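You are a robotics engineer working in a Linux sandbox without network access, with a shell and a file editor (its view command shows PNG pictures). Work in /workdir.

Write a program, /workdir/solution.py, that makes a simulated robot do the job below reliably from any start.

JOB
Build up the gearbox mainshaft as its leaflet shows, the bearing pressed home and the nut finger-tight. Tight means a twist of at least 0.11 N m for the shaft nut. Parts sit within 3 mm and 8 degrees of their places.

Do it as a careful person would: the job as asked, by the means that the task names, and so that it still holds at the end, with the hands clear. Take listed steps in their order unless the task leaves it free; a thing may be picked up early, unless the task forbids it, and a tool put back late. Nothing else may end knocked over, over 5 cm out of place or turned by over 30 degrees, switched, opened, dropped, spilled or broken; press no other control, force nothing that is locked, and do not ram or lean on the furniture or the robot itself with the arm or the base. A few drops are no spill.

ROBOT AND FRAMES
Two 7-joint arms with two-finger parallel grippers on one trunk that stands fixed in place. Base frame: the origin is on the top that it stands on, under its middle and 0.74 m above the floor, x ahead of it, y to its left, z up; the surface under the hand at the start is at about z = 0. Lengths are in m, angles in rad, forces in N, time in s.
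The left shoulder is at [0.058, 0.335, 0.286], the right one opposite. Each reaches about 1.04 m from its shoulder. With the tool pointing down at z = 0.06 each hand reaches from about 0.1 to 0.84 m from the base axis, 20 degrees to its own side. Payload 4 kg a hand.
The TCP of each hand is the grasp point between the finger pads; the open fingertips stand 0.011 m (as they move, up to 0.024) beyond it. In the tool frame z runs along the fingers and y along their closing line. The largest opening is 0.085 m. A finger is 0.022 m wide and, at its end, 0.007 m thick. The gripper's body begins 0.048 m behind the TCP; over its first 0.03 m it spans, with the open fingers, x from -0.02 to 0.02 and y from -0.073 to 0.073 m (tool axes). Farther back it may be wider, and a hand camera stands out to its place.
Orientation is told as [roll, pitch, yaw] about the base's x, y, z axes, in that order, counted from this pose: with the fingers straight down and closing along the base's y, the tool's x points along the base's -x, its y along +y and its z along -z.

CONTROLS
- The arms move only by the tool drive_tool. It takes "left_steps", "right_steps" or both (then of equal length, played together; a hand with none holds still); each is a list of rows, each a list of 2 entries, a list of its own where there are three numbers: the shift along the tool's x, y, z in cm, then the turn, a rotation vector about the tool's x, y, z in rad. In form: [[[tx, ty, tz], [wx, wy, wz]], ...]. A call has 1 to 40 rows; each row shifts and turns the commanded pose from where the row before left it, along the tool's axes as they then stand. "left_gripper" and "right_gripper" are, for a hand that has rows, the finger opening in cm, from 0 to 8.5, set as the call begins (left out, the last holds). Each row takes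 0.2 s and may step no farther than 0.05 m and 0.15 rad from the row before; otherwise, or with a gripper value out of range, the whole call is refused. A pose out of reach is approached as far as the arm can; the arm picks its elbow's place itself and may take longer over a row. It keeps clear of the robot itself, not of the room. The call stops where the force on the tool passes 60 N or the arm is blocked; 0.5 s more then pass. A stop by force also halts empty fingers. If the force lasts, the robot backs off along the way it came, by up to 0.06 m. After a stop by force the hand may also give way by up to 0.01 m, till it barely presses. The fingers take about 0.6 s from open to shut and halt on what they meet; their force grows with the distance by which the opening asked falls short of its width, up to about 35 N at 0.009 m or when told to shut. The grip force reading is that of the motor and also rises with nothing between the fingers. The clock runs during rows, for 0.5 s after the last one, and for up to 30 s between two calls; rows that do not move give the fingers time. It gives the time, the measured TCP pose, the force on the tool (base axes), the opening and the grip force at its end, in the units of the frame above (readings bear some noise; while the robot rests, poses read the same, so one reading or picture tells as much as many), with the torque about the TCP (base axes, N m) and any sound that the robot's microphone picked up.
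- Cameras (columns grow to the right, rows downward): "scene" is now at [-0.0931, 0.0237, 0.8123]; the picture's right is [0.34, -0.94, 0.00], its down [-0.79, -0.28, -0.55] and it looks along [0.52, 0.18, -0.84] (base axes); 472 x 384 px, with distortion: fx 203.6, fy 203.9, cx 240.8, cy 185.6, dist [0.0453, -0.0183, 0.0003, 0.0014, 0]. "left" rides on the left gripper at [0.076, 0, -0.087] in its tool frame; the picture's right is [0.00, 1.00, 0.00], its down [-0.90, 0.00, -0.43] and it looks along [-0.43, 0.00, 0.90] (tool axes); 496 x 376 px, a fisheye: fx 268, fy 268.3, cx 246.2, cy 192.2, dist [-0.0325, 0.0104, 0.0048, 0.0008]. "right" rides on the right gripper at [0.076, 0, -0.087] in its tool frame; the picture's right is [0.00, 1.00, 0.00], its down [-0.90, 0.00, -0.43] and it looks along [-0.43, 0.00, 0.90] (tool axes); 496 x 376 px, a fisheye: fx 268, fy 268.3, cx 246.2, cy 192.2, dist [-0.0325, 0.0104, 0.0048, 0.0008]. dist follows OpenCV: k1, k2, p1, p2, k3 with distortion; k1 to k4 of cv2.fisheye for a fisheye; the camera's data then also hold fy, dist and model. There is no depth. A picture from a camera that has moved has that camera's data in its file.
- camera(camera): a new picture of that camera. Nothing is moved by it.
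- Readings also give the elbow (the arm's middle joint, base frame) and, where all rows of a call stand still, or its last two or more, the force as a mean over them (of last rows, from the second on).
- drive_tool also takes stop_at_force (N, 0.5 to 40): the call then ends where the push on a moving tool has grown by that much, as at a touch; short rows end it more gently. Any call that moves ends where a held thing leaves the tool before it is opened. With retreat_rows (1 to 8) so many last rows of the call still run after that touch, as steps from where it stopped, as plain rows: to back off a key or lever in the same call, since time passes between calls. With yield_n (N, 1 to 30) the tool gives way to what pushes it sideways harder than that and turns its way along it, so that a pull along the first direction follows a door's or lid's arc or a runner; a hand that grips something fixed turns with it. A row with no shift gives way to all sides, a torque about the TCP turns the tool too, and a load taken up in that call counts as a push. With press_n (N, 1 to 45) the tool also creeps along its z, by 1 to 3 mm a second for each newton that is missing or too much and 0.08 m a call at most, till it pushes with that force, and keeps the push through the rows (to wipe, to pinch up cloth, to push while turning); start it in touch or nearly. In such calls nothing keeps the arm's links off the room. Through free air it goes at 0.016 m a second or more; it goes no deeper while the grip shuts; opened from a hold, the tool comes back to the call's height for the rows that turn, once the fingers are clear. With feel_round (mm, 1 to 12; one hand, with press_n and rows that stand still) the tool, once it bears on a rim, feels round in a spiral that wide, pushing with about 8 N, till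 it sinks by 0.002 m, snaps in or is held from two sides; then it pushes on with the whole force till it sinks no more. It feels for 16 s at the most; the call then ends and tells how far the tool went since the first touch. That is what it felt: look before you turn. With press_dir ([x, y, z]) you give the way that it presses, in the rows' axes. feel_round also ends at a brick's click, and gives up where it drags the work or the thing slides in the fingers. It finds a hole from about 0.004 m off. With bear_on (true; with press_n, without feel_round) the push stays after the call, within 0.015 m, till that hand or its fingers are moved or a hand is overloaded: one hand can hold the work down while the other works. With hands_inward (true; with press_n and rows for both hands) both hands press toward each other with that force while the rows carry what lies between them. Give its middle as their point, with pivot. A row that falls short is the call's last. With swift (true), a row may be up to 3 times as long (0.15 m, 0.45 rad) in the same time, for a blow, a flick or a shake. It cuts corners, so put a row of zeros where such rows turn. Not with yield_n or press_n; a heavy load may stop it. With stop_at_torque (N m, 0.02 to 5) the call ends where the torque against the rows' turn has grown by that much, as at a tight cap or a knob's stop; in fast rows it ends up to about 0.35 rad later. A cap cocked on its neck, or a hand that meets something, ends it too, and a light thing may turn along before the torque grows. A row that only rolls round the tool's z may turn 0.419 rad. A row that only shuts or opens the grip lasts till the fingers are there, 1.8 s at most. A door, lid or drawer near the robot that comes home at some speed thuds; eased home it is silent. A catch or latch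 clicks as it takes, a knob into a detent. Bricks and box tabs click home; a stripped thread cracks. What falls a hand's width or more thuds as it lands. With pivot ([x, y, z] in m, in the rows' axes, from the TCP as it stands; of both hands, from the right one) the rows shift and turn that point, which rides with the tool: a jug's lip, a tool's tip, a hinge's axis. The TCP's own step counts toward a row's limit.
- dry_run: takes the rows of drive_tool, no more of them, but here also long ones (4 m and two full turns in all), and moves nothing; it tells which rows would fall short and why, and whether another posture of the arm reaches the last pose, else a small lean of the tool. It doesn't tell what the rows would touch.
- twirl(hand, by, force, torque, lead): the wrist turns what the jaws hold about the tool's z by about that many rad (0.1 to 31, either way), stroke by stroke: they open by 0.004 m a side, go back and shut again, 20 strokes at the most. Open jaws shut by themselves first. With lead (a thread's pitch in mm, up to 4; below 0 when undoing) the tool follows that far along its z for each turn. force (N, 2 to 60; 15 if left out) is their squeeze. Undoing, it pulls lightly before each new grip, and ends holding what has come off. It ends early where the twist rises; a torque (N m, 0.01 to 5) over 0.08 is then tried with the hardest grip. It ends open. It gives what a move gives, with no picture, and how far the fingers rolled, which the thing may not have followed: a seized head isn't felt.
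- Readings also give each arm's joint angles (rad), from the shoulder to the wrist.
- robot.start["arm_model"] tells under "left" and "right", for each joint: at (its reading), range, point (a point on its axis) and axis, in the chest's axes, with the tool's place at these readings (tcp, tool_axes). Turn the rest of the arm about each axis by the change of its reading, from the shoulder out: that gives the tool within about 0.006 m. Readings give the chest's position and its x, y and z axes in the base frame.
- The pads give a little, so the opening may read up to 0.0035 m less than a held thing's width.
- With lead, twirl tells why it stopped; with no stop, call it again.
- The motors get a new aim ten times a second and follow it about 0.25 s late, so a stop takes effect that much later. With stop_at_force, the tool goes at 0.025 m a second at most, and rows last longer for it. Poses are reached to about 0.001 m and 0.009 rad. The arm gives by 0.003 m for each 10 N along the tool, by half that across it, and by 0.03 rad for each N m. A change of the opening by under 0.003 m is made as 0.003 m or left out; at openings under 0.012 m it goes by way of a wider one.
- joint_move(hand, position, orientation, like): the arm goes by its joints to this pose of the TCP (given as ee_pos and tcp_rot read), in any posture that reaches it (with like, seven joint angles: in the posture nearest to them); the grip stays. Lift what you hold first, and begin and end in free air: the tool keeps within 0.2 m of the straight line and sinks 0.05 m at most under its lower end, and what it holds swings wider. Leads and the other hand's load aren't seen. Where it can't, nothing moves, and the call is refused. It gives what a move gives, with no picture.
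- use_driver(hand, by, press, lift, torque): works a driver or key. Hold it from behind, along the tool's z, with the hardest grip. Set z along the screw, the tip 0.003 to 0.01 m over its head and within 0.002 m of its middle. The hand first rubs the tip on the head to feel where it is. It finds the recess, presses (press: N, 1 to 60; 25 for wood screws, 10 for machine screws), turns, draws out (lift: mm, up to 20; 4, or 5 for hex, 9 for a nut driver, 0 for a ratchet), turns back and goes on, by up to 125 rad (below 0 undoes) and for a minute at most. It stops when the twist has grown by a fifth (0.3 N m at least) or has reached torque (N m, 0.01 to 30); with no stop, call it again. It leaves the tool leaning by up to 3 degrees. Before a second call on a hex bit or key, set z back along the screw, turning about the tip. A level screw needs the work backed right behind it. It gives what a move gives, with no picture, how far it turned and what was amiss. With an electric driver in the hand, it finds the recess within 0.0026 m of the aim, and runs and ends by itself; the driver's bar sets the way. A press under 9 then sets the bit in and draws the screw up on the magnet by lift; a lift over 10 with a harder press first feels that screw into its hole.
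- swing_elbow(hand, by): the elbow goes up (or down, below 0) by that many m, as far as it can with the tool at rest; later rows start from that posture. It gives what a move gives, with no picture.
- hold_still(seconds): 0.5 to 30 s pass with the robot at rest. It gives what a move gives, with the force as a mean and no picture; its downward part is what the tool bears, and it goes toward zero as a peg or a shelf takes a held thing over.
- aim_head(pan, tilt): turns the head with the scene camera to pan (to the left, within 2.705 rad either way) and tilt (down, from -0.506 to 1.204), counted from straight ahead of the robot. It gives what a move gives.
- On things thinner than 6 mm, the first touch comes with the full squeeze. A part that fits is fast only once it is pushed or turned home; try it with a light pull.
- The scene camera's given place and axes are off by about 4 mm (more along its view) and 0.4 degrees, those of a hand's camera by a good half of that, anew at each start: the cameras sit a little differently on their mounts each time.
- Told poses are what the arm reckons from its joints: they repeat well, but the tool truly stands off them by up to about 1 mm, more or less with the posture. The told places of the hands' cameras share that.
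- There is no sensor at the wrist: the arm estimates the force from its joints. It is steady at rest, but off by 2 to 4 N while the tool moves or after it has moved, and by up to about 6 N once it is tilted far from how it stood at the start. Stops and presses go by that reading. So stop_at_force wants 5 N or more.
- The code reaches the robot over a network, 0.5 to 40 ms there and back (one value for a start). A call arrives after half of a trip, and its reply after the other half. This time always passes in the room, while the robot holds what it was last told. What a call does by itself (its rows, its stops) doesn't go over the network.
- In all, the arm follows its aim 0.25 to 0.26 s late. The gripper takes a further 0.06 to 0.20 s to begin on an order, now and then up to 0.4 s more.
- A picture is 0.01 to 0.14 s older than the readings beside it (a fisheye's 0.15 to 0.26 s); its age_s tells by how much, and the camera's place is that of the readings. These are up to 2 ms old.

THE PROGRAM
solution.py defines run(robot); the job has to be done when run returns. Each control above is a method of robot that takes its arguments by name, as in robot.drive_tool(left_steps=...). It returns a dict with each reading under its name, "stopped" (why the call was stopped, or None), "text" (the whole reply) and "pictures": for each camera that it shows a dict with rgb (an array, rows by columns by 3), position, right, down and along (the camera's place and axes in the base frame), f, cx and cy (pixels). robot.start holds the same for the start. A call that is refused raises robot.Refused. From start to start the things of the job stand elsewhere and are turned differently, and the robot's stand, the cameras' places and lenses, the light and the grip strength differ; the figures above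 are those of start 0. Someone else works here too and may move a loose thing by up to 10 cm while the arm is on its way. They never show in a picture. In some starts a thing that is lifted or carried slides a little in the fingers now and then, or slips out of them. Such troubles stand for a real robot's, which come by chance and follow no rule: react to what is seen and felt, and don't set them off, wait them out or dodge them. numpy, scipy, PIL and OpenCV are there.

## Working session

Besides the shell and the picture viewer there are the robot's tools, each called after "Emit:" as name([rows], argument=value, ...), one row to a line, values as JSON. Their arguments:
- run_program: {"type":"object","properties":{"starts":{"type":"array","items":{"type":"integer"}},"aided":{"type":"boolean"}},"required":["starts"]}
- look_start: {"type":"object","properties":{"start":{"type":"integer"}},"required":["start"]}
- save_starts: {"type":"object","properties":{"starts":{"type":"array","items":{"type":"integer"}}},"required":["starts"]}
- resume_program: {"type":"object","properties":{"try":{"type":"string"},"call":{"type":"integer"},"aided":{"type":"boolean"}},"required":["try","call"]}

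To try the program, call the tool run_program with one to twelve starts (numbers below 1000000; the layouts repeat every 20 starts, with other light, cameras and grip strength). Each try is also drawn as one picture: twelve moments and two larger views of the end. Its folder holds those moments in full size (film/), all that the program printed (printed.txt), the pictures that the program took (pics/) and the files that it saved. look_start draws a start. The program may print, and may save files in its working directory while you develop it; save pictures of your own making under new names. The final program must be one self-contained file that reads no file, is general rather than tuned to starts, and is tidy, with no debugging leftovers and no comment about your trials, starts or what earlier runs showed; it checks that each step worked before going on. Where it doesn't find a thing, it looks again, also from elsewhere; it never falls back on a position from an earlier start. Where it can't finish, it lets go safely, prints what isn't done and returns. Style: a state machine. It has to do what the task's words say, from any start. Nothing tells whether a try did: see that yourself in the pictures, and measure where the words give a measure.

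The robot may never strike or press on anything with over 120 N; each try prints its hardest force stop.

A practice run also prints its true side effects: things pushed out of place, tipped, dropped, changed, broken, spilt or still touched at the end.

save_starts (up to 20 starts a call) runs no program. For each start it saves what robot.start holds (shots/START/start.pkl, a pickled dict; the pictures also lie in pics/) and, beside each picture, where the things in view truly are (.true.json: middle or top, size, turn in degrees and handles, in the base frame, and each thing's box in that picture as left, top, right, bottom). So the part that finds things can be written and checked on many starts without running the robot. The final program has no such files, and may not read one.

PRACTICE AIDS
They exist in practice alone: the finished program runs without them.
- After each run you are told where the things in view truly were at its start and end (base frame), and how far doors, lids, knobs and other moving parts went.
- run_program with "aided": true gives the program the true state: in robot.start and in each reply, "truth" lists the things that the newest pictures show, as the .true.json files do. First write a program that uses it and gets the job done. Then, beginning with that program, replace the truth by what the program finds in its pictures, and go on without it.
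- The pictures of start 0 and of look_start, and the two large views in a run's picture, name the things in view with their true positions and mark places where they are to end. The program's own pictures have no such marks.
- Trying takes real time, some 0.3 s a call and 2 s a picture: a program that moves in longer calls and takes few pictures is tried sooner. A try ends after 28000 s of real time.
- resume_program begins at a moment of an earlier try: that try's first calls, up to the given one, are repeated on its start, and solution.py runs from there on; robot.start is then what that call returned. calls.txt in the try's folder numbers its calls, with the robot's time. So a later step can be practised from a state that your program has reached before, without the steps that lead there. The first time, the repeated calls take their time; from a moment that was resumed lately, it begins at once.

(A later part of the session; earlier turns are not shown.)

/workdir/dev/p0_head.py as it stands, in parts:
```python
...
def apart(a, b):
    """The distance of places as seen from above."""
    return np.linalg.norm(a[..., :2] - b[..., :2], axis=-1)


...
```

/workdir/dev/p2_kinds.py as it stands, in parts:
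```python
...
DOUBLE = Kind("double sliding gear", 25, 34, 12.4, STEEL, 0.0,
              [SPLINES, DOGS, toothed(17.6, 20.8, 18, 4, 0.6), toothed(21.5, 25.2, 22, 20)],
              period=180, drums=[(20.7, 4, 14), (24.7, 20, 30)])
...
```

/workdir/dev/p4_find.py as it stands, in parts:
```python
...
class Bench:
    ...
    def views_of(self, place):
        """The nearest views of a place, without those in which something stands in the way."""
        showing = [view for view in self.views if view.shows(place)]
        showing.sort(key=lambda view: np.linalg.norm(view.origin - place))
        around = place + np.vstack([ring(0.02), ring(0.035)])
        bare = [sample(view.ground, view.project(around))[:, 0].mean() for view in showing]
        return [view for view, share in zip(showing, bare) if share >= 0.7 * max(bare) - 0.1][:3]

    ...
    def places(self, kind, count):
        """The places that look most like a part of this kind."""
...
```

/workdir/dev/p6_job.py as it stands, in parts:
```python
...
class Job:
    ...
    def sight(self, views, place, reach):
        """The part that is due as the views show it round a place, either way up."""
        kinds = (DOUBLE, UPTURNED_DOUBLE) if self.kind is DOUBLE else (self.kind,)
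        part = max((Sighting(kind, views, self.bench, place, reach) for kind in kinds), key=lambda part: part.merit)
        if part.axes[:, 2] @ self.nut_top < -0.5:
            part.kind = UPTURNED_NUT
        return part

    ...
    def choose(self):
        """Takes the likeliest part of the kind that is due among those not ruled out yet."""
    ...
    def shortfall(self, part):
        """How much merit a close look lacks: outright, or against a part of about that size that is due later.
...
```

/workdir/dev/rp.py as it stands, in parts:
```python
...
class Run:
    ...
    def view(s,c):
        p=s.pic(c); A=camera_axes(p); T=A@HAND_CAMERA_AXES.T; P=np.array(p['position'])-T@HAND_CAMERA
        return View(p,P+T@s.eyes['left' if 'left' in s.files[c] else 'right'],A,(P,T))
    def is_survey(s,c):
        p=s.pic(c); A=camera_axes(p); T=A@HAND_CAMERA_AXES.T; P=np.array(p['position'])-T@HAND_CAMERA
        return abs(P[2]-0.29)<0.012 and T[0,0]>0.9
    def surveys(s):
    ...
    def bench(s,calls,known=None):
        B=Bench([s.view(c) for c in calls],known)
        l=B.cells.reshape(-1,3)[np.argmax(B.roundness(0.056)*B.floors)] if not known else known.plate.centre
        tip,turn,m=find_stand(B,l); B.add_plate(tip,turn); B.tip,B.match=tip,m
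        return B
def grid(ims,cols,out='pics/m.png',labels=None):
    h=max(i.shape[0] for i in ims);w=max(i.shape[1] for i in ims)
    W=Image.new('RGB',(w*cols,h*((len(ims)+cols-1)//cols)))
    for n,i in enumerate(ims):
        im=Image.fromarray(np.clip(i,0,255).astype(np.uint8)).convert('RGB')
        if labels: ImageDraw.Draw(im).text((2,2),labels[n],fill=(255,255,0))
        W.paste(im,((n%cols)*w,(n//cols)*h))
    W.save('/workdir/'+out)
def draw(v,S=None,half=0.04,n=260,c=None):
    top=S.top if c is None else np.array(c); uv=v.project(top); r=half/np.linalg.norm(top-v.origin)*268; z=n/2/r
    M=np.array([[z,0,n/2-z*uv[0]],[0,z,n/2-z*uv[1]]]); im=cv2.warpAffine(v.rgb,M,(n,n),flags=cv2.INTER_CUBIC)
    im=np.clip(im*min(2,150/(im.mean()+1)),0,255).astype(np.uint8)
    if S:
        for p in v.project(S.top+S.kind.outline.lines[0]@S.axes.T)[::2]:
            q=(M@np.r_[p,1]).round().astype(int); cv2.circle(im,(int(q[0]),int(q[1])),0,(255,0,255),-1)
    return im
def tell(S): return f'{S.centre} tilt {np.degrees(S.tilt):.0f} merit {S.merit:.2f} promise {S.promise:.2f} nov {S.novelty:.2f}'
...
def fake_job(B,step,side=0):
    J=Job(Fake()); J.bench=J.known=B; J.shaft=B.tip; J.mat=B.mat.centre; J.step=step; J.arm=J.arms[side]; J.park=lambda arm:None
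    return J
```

View /workdir/pics/m.png

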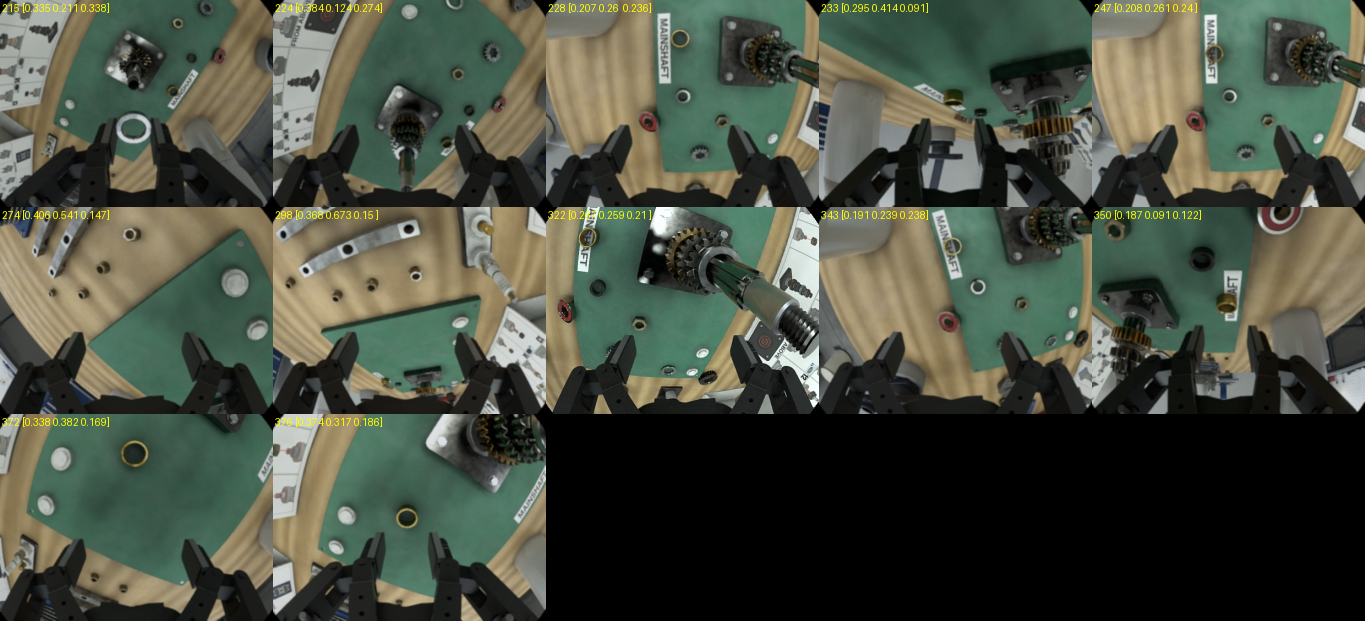

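```bash
cd /workdir; cmp solution.py dev/good_052.py && echo same; ls runs | tail -3
```

```text
same
053_start336
053_start337
053_start338
```

Emit:
run_program(starts=[339,340,341,342,343,344,345])

```text
start 339: the program ran to its end; ended at 1469 s after 852 calls; force stops 0; side effects: none; picture: runs/054_start339/film.png
truly, at the start (base frame, m): thrust collar middle [0.31, 0.22, 0.015], turned -75.0 degrees; bronze bush middle [0.13, 0.129, 0.008], turned -112.0 degrees; large golden gear middle [0.437, 0.01, 0.019], turned -151.0 degrees; thrust collar middle [0.341, 0.144, 0.015], turned -115.0 degrees; double sliding gear middle [0.313, -0.07, 0.029], turned 43.0 degrees; thrust collar middle [0.399, -0.074, 0.015], turned -79.0 degrees; bronze bush middle [0.397, -0.245, 0.008], turned -114.0 degrees; black gear middle [0.176, -0.186, 0.019], turned -123.0 degrees; small splined gear middle [0.211, 0.137, 0.019], turned 14.0 degrees; thrust collar middle [0.374, -0.177, 0.015], turned -101.0 degrees; seal sleeve middle [0.213, -0.014, 0.017], turned 5.0 degrees; ball bearing middle [0.363, 0.366, 0.013], turned -47.0 degrees; shaft nut middle [0.307, -0.174, 0.018], turned -34.0 degrees; burnt armature middle [0.39, -0.304, 0.06], turned -90.0 degrees; mainshaft leaflet middle [0.612, 0.014, 0.133], turned -92.0 degrees; gearbox mainshaft middle [0.315, 0.05, 0.104], turned -90.0 degrees
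truly, at the end (base frame, m): large golden gear middle [0.315, 0.049, 0.071], turned 132.0 degrees; double sliding gear middle [0.315, 0.05, 0.102], turned 148.0 degrees; black gear middle [0.314, 0.049, 0.132], turned -25.0 degrees; small splined gear middle [0.315, 0.05, 0.147], turned -31.0 degrees; seal sleeve middle [0.315, 0.05, 0.178], turned 17.0 degrees; ball bearing middle [0.315, 0.05, 0.167], turned -135.0 degrees; shaft nut middle [0.315, 0.05, 0.188], turned -59.0 degrees; starter case middle [0.305, -0.535, 0.071], turned -90.0 degrees; new armature middle [0.39, -0.376, 0.06], turned -90.0 degrees; blue inlet camshaft middle [0.402, 0.835, 0.034], turned -90.0 degrees; brush plate middle [0.245, -0.405, 0.006], turned -90.0 degrees; cam carrier middle [0.305, 0.49, 0.009], turned -90.0 degrees; burnt armature middle [0.39, -0.304, 0.06], turned -90.0 degrees; starter motor leaflet middle [0.609, -0.535, 0.133], turned -90.0 degrees; cam carrier middle [0.305, 0.438, 0.009], turned -90.0 degrees; dowel pin middle [0.437, 0.468, 0.021], turned -90.0 degrees
thrust collar: slipped out of the fingers
bronze bush: slipped out of the fingers
large golden gear: slipped out of the fingers
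bronze bush: the grip is not as wide as the part
bronze bush: has been moved
ball bearing: does not go on
seal sleeve: something else lies there
The mainshaft is built up.

start 340: the program ran to its end; ended at 973 s after 516 calls; force stops 0; side effects: none; picture: runs/054_start340/film.png
truly, at the start (base frame, m): thrust collar middle [0.46, 0.485, 0.022], turned -90.0 degrees; bronze bush middle [0.522, 0.426, 0.008], turned 58.0 degrees; large golden gear middle [0.368, 0.401, 0.019], turned -160.0 degrees; thrust collar middle [0.378, 0.475, 0.015], turned -94.0 degrees; double sliding gear middle [0.245, 0.312, 0.029], turned 92.0 degrees; thrust collar middle [0.445, 0.163, 0.015], turned -79.0 degrees; bronze bush middle [0.377, -0.068, 0.008], turned 41.0 degrees; black gear middle [0.381, 0.065, 0.019], turned -11.0 degrees; small splined gear middle [0.454, 0.229, 0.019], turned -95.0 degrees; thrust collar middle [0.459, 0.014, 0.022], turned -94.0 degrees; seal sleeve middle [0.217, 0.224, 0.017], turned 89.0 degrees; ball bearing middle [0.25, 0.152, 0.018], turned -57.0 degrees; shaft nut middle [0.274, 0.221, 0.018], turned 153.0 degrees; spark plug middle [0.487, 0.592, 0.048], turned -90.0 degrees; dowel pin middle [0.487, 0.63, 0.021], turned -90.0 degrees; dowel pin middle [0.487, 0.668, 0.021], turned -90.0 degrees
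truly, at the end (base frame, m): large golden gear middle [0.364, 0.25, 0.071], turned -166.0 degrees; thrust collar middle [0.365, 0.25, 0.082], turned -96.0 degrees; double sliding gear middle [0.365, 0.25, 0.102], turned 149.0 degrees; black gear middle [0.365, 0.251, 0.132], turned -14.0 degrees; small splined gear middle [0.365, 0.25, 0.147], turned -31.0 degrees; thrust collar middle [0.365, 0.251, 0.157], turned -168.0 degrees; seal sleeve middle [0.365, 0.25, 0.178], turned 179.0 degrees; ball bearing middle [0.365, 0.25, 0.167], turned -177.0 degrees; shaft nut middle [0.365, 0.25, 0.188], turned 0.0 degrees; starter case middle [0.355, -0.335, 0.071], turned -90.0 degrees; new armature middle [0.44, -0.176, 0.06], turned -90.0 degrees; starter motor leaflet middle [0.659, -0.335, 0.133], turned -90.0 degrees; burnt armature middle [0.44, -0.104, 0.06], turned -90.0 degrees; cam carrier middle [0.355, 0.69, 0.009], turned -90.0 degrees; brush plate middle [0.295, -0.205, 0.006], turned -90.0 degrees; armature stand middle [0.44, -0.14, 0.015], turned -90.0 degrees
seal sleeve: something else lies there
The mainshaft is built up.

start 341: the program ran to its end; ended at 1183 s after 650 calls; force stops 0; side effects: none; picture: runs/054_start341/film.png
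truly, at the start (base frame, m): thrust collar middle [0.36, 0.485, 0.022], turned -90.0 degrees; bronze bush middle [0.149, 0.363, 0.02], turned 39.0 degrees; large golden gear middle [0.25, 0.41, 0.019], turned -117.0 degrees; thrust collar middle [0.36, 0.423, 0.022], turned -90.0 degrees; double sliding gear middle [0.094, 0.43, 0.02], turned -2.0 degrees; thrust collar middle [0.308, 0.122, 0.015], turned -119.0 degrees; bronze bush middle [0.126, 0.183, 0.02], turned 77.0 degrees; black gear middle [0.159, 0.073, 0.019], turned 131.0 degrees; small splined gear middle [0.279, 0.057, 0.019], turned 155.0 degrees; thrust collar middle [0.36, 0.015, 0.022], turned -90.0 degrees; seal sleeve middle [0.336, 0.34, 0.017], turned 161.0 degrees; ball bearing middle [0.145, 0.292, 0.018], turned -167.0 degrees; shaft nut middle [0.533, 0.027, 0.006], turned -117.0 degrees; spark plug middle [0.387, 0.592, 0.048], turned -90.0 degrees; burnt armature middle [0.34, -0.104, 0.06], turned -90.0 degrees; dowel pin middle [0.387, 0.63, 0.021], turned -90.0 degrees
truly, at the end (base frame, m): thrust collar middle [0.265, 0.25, 0.082], turned -61.0 degrees; large golden gear middle [0.265, 0.251, 0.071], turned 165.0 degrees; double sliding gear middle [0.265, 0.25, 0.102], turned -150.0 degrees; thrust collar middle [0.265, 0.25, 0.157], turned -179.0 degrees; black gear middle [0.264, 0.25, 0.132], turned -164.0 degrees; small splined gear middle [0.264, 0.25, 0.147], turned 150.0 degrees; seal sleeve middle [0.265, 0.25, 0.178], turned 163.0 degrees; ball bearing middle [0.265, 0.25, 0.167], turned -46.0 degrees; shaft nut middle [0.265, 0.25, 0.188], turned -59.0 degrees; starter motor leaflet middle [0.559, -0.335, 0.133], turned -90.0 degrees; new armature middle [0.34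, -0.176, 0.06], turned -90.0 degrees; starter case middle [0.255, -0.335, 0.071], turned -90.0 degrees; blue inlet camshaft middle [0.352, 1.035, 0.034], turned -90.0 degrees; cam carrier middle [0.255, 0.69, 0.009], turned -90.0 degrees; cylinder head leaflet middle [0.558, 0.83, 0.133], turned -90.0 degrees; burnt armature middle [0.34, -0.104, 0.06], turned -90.0 degrees
double sliding gear: something else lies there
double sliding gear: a finger met something
double sliding gear: has been moved
The mainshaft is built up.

start 342: the program ran to its end; ended at 905 s after 477 calls; force stops 0; side effects: none; picture: runs/054_start342/film.png
truly, at the start (base frame, m): thrust collar middle [0.385, 0.229, 0.015], turned -98.0 degrees; bronze bush middle [0.511, -0.203, 0.008], turned -94.0 degrees; large golden gear middle [0.354, 0.137, 0.019], turned -69.0 degrees; thrust collar middle [0.46, 0.173, 0.022], turned -90.0 degrees; double sliding gear middle [0.287, -0.192, 0.029], turned 77.0 degrees; thrust collar middle [0.361, -0.222, 0.015], turned -69.0 degrees; bronze bush middle [0.47, -0.07, 0.02], turned 97.0 degrees; black gear middle [0.384, -0.125, 0.019], turned -128.0 degrees; small splined gear middle [0.52, 0.115, 0.007], turned -9.0 degrees; thrust collar middle [0.46, -0.235, 0.022], turned -90.0 degrees; seal sleeve middle [0.268, 0.149, 0.017], turned -53.0 degrees; ball bearing middle [0.11, 0.052, 0.006], turned 126.0 degrees; shaft nut middle [0.484, 0.046, 0.018], turned -50.0 degrees; burnt armature middle [0.44, -0.354, 0.06], turned -90.0 degrees; gearbox mainshaft middle [0.365, 0.0, 0.104], turned -90.0 degrees; new armature middle [0.44, -0.426, 0.06], turned -90.0 degrees
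truly, at the end (base frame, m): large golden gear middle [0.365, 0.0, 0.071], turned -65.0 degrees; double sliding gear middle [0.365, 0.0, 0.102], turned 91.0 degrees; black gear middle [0.365, 0.001, 0.132], turned -122.0 degrees; small splined gear middle [0.365, 0.0, 0.147], turned 150.0 degrees; thrust collar middle [0.365, 0.001, 0.157], turned -45.0 degrees; ball bearing middle [0.365, 0.0, 0.167], turned 96.0 degrees; shaft nut middle [0.365, 0.0, 0.188], turned -120.0 degrees; starter case middle [0.355, -0.585, 0.071], turned -90.0 degrees; new armature middle [0.44, -0.426, 0.06], turned -90.0 degrees; brush plate middle [0.295, -0.455, 0.006], turned -90.0 degrees; cam carrier middle [0.355, 0.44, 0.009], turned -90.0 degrees; blue inlet camshaft middle [0.452, 0.785, 0.034], turned -90.0 degrees; burnt armature middle [0.44, -0.354, 0.06], turned -90.0 degrees; cam carrier middle [0.355, 0.388, 0.009], turned -90.0 degrees; end cover middle [0.295, -0.36, 0.014], turned -90.0 degrees; carrier nut middle [0.24, 0.38, 0.006], turned -90.0 degrees
The mainshaft is built up.

start 343: the program ran to its end; ended at 1231 s after 699 calls; force stops 0; side effects: none; picture: runs/054_start343/film.png
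truly, at the start (base frame, m): thrust collar middle [0.358, 0.244, 0.015], turned -104.0 degrees; bronze bush middle [0.291, -0.085, 0.02], turned 156.0 degrees; large golden gear middle [0.194, 0.139, 0.019], turned -151.0 degrees; thrust collar middle [0.41, 0.223, 0.022], turned -90.0 degrees; double sliding gear middle [0.278, 0.34, 0.02], turned 5.0 degrees; thrust collar middle [0.358, -0.163, 0.015], turned -93.0 degrees; bronze bush middle [0.373, -0.054, 0.02], turned -53.0 degrees; black gear middle [0.143, -0.046, 0.014], turned -88.0 degrees; small splined gear middle [0.293, 0.185, 0.019], turned 47.0 degrees; thrust collar middle [0.41, -0.185, 0.022], turned -90.0 degrees; seal sleeve middle [0.297, -0.163, 0.017], turned -133.0 degrees; ball bearing middle [0.217, 0.261, 0.018], turned -148.0 degrees; shaft nut middle [0.313, -0.294, 0.006], turned 170.0 degrees; burnt armature middle [0.39, -0.304, 0.06], turned -90.0 degrees; gearbox mainshaft middle [0.315, 0.05, 0.104], turned -90.0 degrees; mainshaft leaflet middle [0.571, -0.001, 0.133], turned -90.0 degrees
truly, at the end (base frame, m): large golden gear middle [0.316, 0.051, 0.071], turned 126.0 degrees; double sliding gear middle [0.315, 0.05, 0.102], turned -90.0 degrees; black gear middle [0.315, 0.051, 0.132], turned 103.0 degrees; small splined gear middle [0.315, 0.051, 0.147], turned -90.0 degrees; thrust collar middle [0.315, 0.05, 0.157], turned -30.0 degrees; seal sleeve middle [0.315, 0.05, 0.178], turned -119.0 degrees; ball bearing middle [0.315, 0.05, 0.167], turned 153.0 degrees; shaft nut middle [0.315, 0.05, 0.188], turned -120.0 degrees; starter case middle [0.305, -0.535, 0.071], turned -90.0 degrees; new armature middle [0.39, -0.376, 0.06], turned -90.0 degrees; blue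 inlet camshaft middle [0.402, 0.835, 0.034], turned -90.0 degrees; brush plate middle [0.245, -0.405, 0.006], turned -90.0 degrees; cam carrier middle [0.305, 0.49, 0.009], turned -90.0 degrees; burnt armature middle [0.39, -0.304, 0.06], turned -90.0 degrees; starter motor leaflet middle [0.609, -0.535, 0.133], turned -90.0 degrees; cam carrier middle [0.305, 0.438, 0.009], turned -90.0 degrees
thrust collar: slipped out of the fingers
double sliding gear: slipped out of the fingers
The mainshaft is built up.

start 344: the program ran to its end; ended at 1152 s after 641 calls; force stops 0; side effects: none; picture: runs/054_start344/film.png
truly, at the start (base frame, m): thrust collar middle [0.264, 0.404, 0.015], turned -126.0 degrees; bronze bush middle [0.418, 0.401, 0.008], turned 45.0 degrees; large golden gear middle [0.187, 0.505, 0.019], turned 165.0 degrees; thrust collar middle [0.263, 0.469, 0.015], turned -80.0 degrees; double sliding gear middle [0.381, 0.329, 0.029], turned -134.0 degrees; thrust collar middle [0.36, 0.127, 0.022], turned -90.0 degrees; bronze bush middle [0.2, 0.412, 0.02], turned 32.0 degrees; black gear middle [0.283, 0.156, 0.019], turned -10.0 degrees; small splined gear middle [0.175, 0.102, 0.019], turned 3.0 degrees; thrust collar middle [0.36, 0.065, 0.022], turned -90.0 degrees; seal sleeve middle [0.345, 0.216, 0.017], turned 52.0 degrees; ball bearing middle [0.107, 0.417, 0.014], turned 163.0 degrees; shaft nut middle [0.191, 0.199, 0.018], turned -162.0 degrees; burnt armature middle [0.34, -0.054, 0.06], turned -90.0 degrees; new armature middle [0.34, -0.126, 0.06], turned -90.0 degrees; armature stand middle [0.34, -0.09, 0.015], turned -90.0 degrees
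truly, at the end (base frame, m): large golden gear middle [0.265, 0.3, 0.071], turned 170.0 degrees; thrust collar middle [0.265, 0.3, 0.082], turned -74.0 degrees; double sliding gear middle [0.265, 0.3, 0.102], turned -30.0 degrees; black gear middle [0.265, 0.3, 0.132], turned -89.0 degrees; small splined gear middle [0.265, 0.3, 0.147], turned 30.0 degrees; thrust collar middle [0.265, 0.3, 0.157], turned -150.0 degrees; seal sleeve middle [0.265, 0.3, 0.178], turned 111.0 degrees; ball bearing middle [0.265, 0.3, 0.167], turned 14.0 degrees; shaft nut middle [0.265, 0.3, 0.188], turned 121.0 degrees; starter motor leaflet middle [0.559, -0.285, 0.133], turned -90.0 degrees; new armature middle [0.34, -0.126, 0.06], turned -90.0 degrees; starter case middle [0.255, -0.285, 0.071], turned -90.0 degrees; cam carrier middle [0.255, 0.74, 0.009], turned -90.0 degrees; burnt armature middle [0.34, -0.054, 0.06], turned -90.0 degrees; cam carrier middle [0.255, 0.688, 0.009], turned -90.0 degrees; cylinder head leaflet middle [0.558, 0.88, 0.133], turned -90.0 degrees
bronze bush: the grip is not as wide as the part
bronze bush: has been moved
The mainshaft is built up.

start 345: the program ran to its end; ended at 1730 s after 888 calls; force stops 0; side effects: none; picture: runs/054_start345/film.png
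truly, at the start (base frame, m): thrust collar middle [0.262, 0.487, 0.015], turned -112.0 degrees; bronze bush middle [0.343, 0.193, 0.02], turned 116.0 degrees; large golden gear middle [0.139, 0.516, 0.019], turned -94.0 degrees; thrust collar middle [0.36, 0.473, 0.022], turned -90.0 degrees; double sliding gear middle [0.31, 0.594, 0.022], turned 3.0 degrees; thrust collar middle [0.36, 0.127, 0.022], turned -90.0 degrees; bronze bush middle [0.156, 0.051, 0.02], turned -14.0 degrees; black gear middle [0.232, 0.123, 0.019], turned 71.0 degrees; small splined gear middle [0.223, 0.411, 0.019], turned 77.0 degrees; thrust collar middle [0.315, 0.067, 0.015], turned -84.0 degrees; seal sleeve middle [0.493, 0.009, 0.005], turned -159.0 degrees; ball bearing middle [0.373, 0.379, 0.018], turned -130.0 degrees; shaft nut middle [0.153, 0.372, 0.018], turned -27.0 degrees; burnt armature middle [0.34, -0.054, 0.06], turned -90.0 degrees; new armature middle [0.34, -0.126, 0.06], turned -90.0 degrees; armature stand middle [0.34, -0.09, 0.015], turned -90.0 degrees
truly, at the end (base frame, m): large golden gear middle [0.265, 0.3, 0.071], turned 91.0 degrees; double sliding gear middle [0.265, 0.3, 0.102], turned -90.0 degrees; thrust collar middle [0.265, 0.3, 0.157], turned 150.0 degrees; black gear middle [0.266, 0.3, 0.132], turned 135.0 degrees; small splined gear middle [0.265, 0.3, 0.147], turned 150.0 degrees; thrust collar middle [0.265, 0.3, 0.082], turned -108.0 degrees; seal sleeve middle [0.265, 0.3, 0.178], turned -82.0 degrees; ball bearing middle [0.265, 0.3, 0.167], turned -114.0 degrees; shaft nut middle [0.265, 0.3, 0.188], turned -180.0 degrees; starter motor leaflet middle [0.559, -0.285, 0.133], turned -90.0 degrees; new armature middle [0.34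, -0.126, 0.06], turned -90.0 degrees; starter case middle [0.255, -0.285, 0.071], turned -90.0 degrees; cam carrier middle [0.255, 0.74, 0.009], turned -90.0 degrees; burnt armature middle [0.34, -0.054, 0.06], turned -90.0 degrees; cam carrier middle [0.255, 0.688, 0.009], turned -90.0 degrees; cylinder head leaflet middle [0.559, 0.88, 0.133], turned -90.0 degrees
double sliding gear: something else lies there
double sliding gear: something else lies there
double sliding gear: something else lies there
double sliding gear: out of reach
double sliding gear: something else lies there
double sliding gear: something else lies there
double sliding gear: something else lies there
double sliding gear: something else lies there
double sliding gear: something else lies there
double sliding gear: something else lies there
double sliding gear: something else lies there
double sliding gear: out of reach
double sliding gear: something else lies there
double sliding gear: has been moved
double sliding gear: out of reach
double sliding gear: out of reach
double sliding gear: something else lies there
double sliding gear: out of reach
double sliding gear: something else lies there
double sliding gear: something else lies there
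double sliding gear: something else lies there
double sliding gear: something else lies there
double sliding gear: something else lies there
double sliding gear: something else lies there
double sliding gear: is not as it was seen
seal sleeve: something else lies there
The mainshaft is built up.
```

```bash
cd /workdir/dev; cat > r11.py <<'EOF'
from rp import *
R=Run(sys.argv[1]); true=np.array([float(x) for x in sys.argv[2].split(',')]); SV=R.surveys(); print(SV)
ims=[]; lab=[]
for calls in SV[:int(sys.argv[3])]:
    B=R.bench(calls); J=fake_job(B,4); J.choose()
    C=[J.part]+J.candidates[DOUBLE][::-1]
    for n,s in enumerate(C):
        if n<6 or apart(s.centre,true)<0.02: print('  ',n,tell(s),'err',round(1000*apart(s.centre,true)))
    s=J.sight(B.views_of(true),true,0.008); print('  TRUE',tell(s),s.axes[:,2],'places',sorted(round(1000*apart(p,true)) for p in B.places(DOUBLE,24))[:2])
    for v in s.views[:2]: ims.append(draw(v,s,0.05,220)); lab.append(f'survey {s.merit:.2f}')
for c in R.calls:
    v=R.view(c)
    if 120<c<int(sys.argv[4]) and not R.is_survey(c) and apart(v.origin,true)<0.09:
        s=J.sight([v],true,0.012); print(c,v.origin,tell(s),s.axes[:,2],'short',round(J.shortfall(s),2)); ims.append(draw(v,s,0.05,220)); lab.append(f'{c} {s.merit:.2f}')
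grid(ims[:18],6,labels=lab[:18])
EOF
export OMP_NUM_THREADS=1; time python3 r11.py 054_start345 0.31,0.594,0.022 3 560
```

```text
[[8, 10, 12, 14, 16, 18, 21, 23], [183, 185, 187, 189, 191, 193, 199, 201], [216, 218, 220, 222, 224, 226, 228, 230], [249, 251, 253, 255, 257, 259, 265, 267], [282, 284, 286, 288, 290, 292, 295, 297], [336, 338, 340, 342, 344, 346, 349, 351], [378, 380, 382, 384, 386, 388, 390, 392], [418, 420, 422, 424, 426, 428, 434, 436], [454, 456, 458, 460, 462, 464, 467, 469]]
   0 [0.311 0.593 0.023] tilt 24 merit 0.21 promise 0.21 nov 0.00 err 2
   1 [0.234 0.121 0.028] tilt 0 merit 0.13 promise 0.13 nov 0.00 err 479
   2 [0.376 0.379 0.027] tilt 0 merit 0.01 promise 0.01 nov 0.00 err 225
   3 [0.147 0.514 0.035] tilt 104 merit -0.02 promise -0.02 nov 0.00 err 182
   4 [0.293 0.322 0.053] tilt 64 merit -0.05 promise -0.05 nov 0.00 err 272
   5 [ 0.195 -0.07   0.022] tilt 106 merit -0.06 promise -0.06 nov 0.00 err 674
  TRUE [0.311 0.593 0.023] tilt 24 merit 0.21 promise 0.21 nov 0.00 [ 0.119 -0.388  0.914] places [1, 89]
   0 [0.312 0.593 0.022] tilt 25 merit 0.17 promise 0.17 nov 0.00 err 2
   1 [0.236 0.122 0.027] tilt 0 merit 0.06 promise 0.06 nov 0.00 err 478
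   2 [0.375 0.379 0.027] tilt 0 merit 0.00 promise 0.00 nov 0.00 err 224
   3 [0.235 0.319 0.051] tilt 12 merit -0.03 promise -0.03 nov 0.00 err 285
   4 [ 0.195 -0.067  0.023] tilt 104 merit -0.04 promise -0.04 nov 0.00 err 671
   5 [0.292 0.322 0.053] tilt 56 merit -0.04 promise -0.04 nov 0.00 err 273
  TRUE [0.312 0.593 0.022] tilt 25 merit 0.17 promise 0.17 nov 0.00 [ 0.108 -0.401  0.909] places [4, 93]
   0 [0.312 0.594 0.023] tilt 25 merit 0.16 promise 0.16 nov 0.00 err 2
   1 [0.233 0.122 0.027] tilt 0 merit 0.09 promise 0.09 nov 0.00 err 479
   2 [ 0.2   -0.055  0.023] tilt 104 merit -0.02 promise -0.02 nov 0.00 err 659
   3 [ 0.198 -0.145  0.021] tilt 104 merit 0.04 promise -0.03 nov 0.00 err 747
   4 [0.236 0.32  0.05 ] tilt 10 merit -0.04 promise -0.04 nov 0.00 err 284
   5 [0.375 0.379 0.027] tilt 0 merit -0.05 promise -0.05 nov 0.00 err 224
  TRUE [0.312 0.594 0.023] tilt 25 merit 0.16 promise 0.16 nov 0.00 [ 0.121 -0.4    0.909] places [1, 93]
170 [0.327 0.535 0.169] [0.312 0.586 0.026] tilt 105 merit -0.01 promise -0.01 nov 0.00 [-0.965 -0.073 -0.251] short 0.14
280 [0.391 0.628 0.154] [0.309 0.591 0.022] tilt 25 merit 0.05 promise 0.05 nov 0.00 [ 0.156 -0.393  0.906] short -0.05
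498 [0.282 0.593 0.208] [0.311 0.592 0.02 ] tilt 22 merit 0.20 promise 0.20 nov 0.00 [ 0.109 -0.36   0.927] short -0.2
real	1m54.363s
user	1m53.675s
sys	0m0.810s
```

View /workdir/pics/m.png

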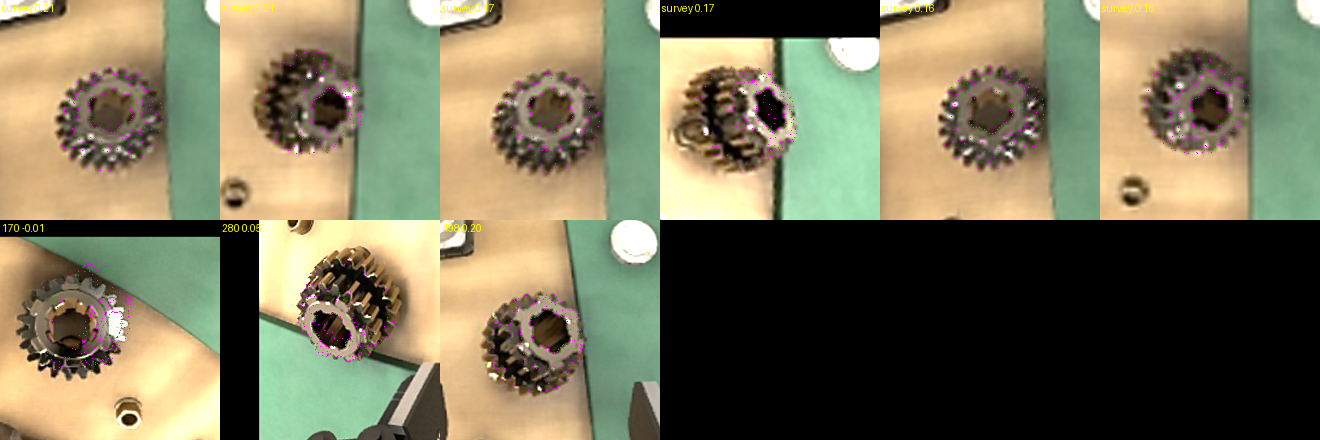

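```bash
cd /workdir; cmp solution.py dev/good_052.py && echo same; wc solution.py; awk 'length>120' solution.py | wc -l; grep -n "open(\|import \|pickle\|truth" solution.py; ls runs | tail -25
```

```text
same
 1533  9603 81931 solution.py
0
2:from collections import namedtuple
3:from contextlib import suppress
4:from copy import copy
5:from functools import cached_property
6:from itertools import product
8:import cv2
9:import numpy as np
10:from scipy.spatial.transform import Rotation
050_start325
050_start326
051_start321
051_start322
052_start320
052_start321
052_start327
052_start328
052_start329
052_start330
052_start331
053_start332
053_start333
053_start334
053_start335
053_start336
053_start337
053_start338
054_start339
054_start340
054_start341
054_start342
054_start343
054_start344
054_start345
```

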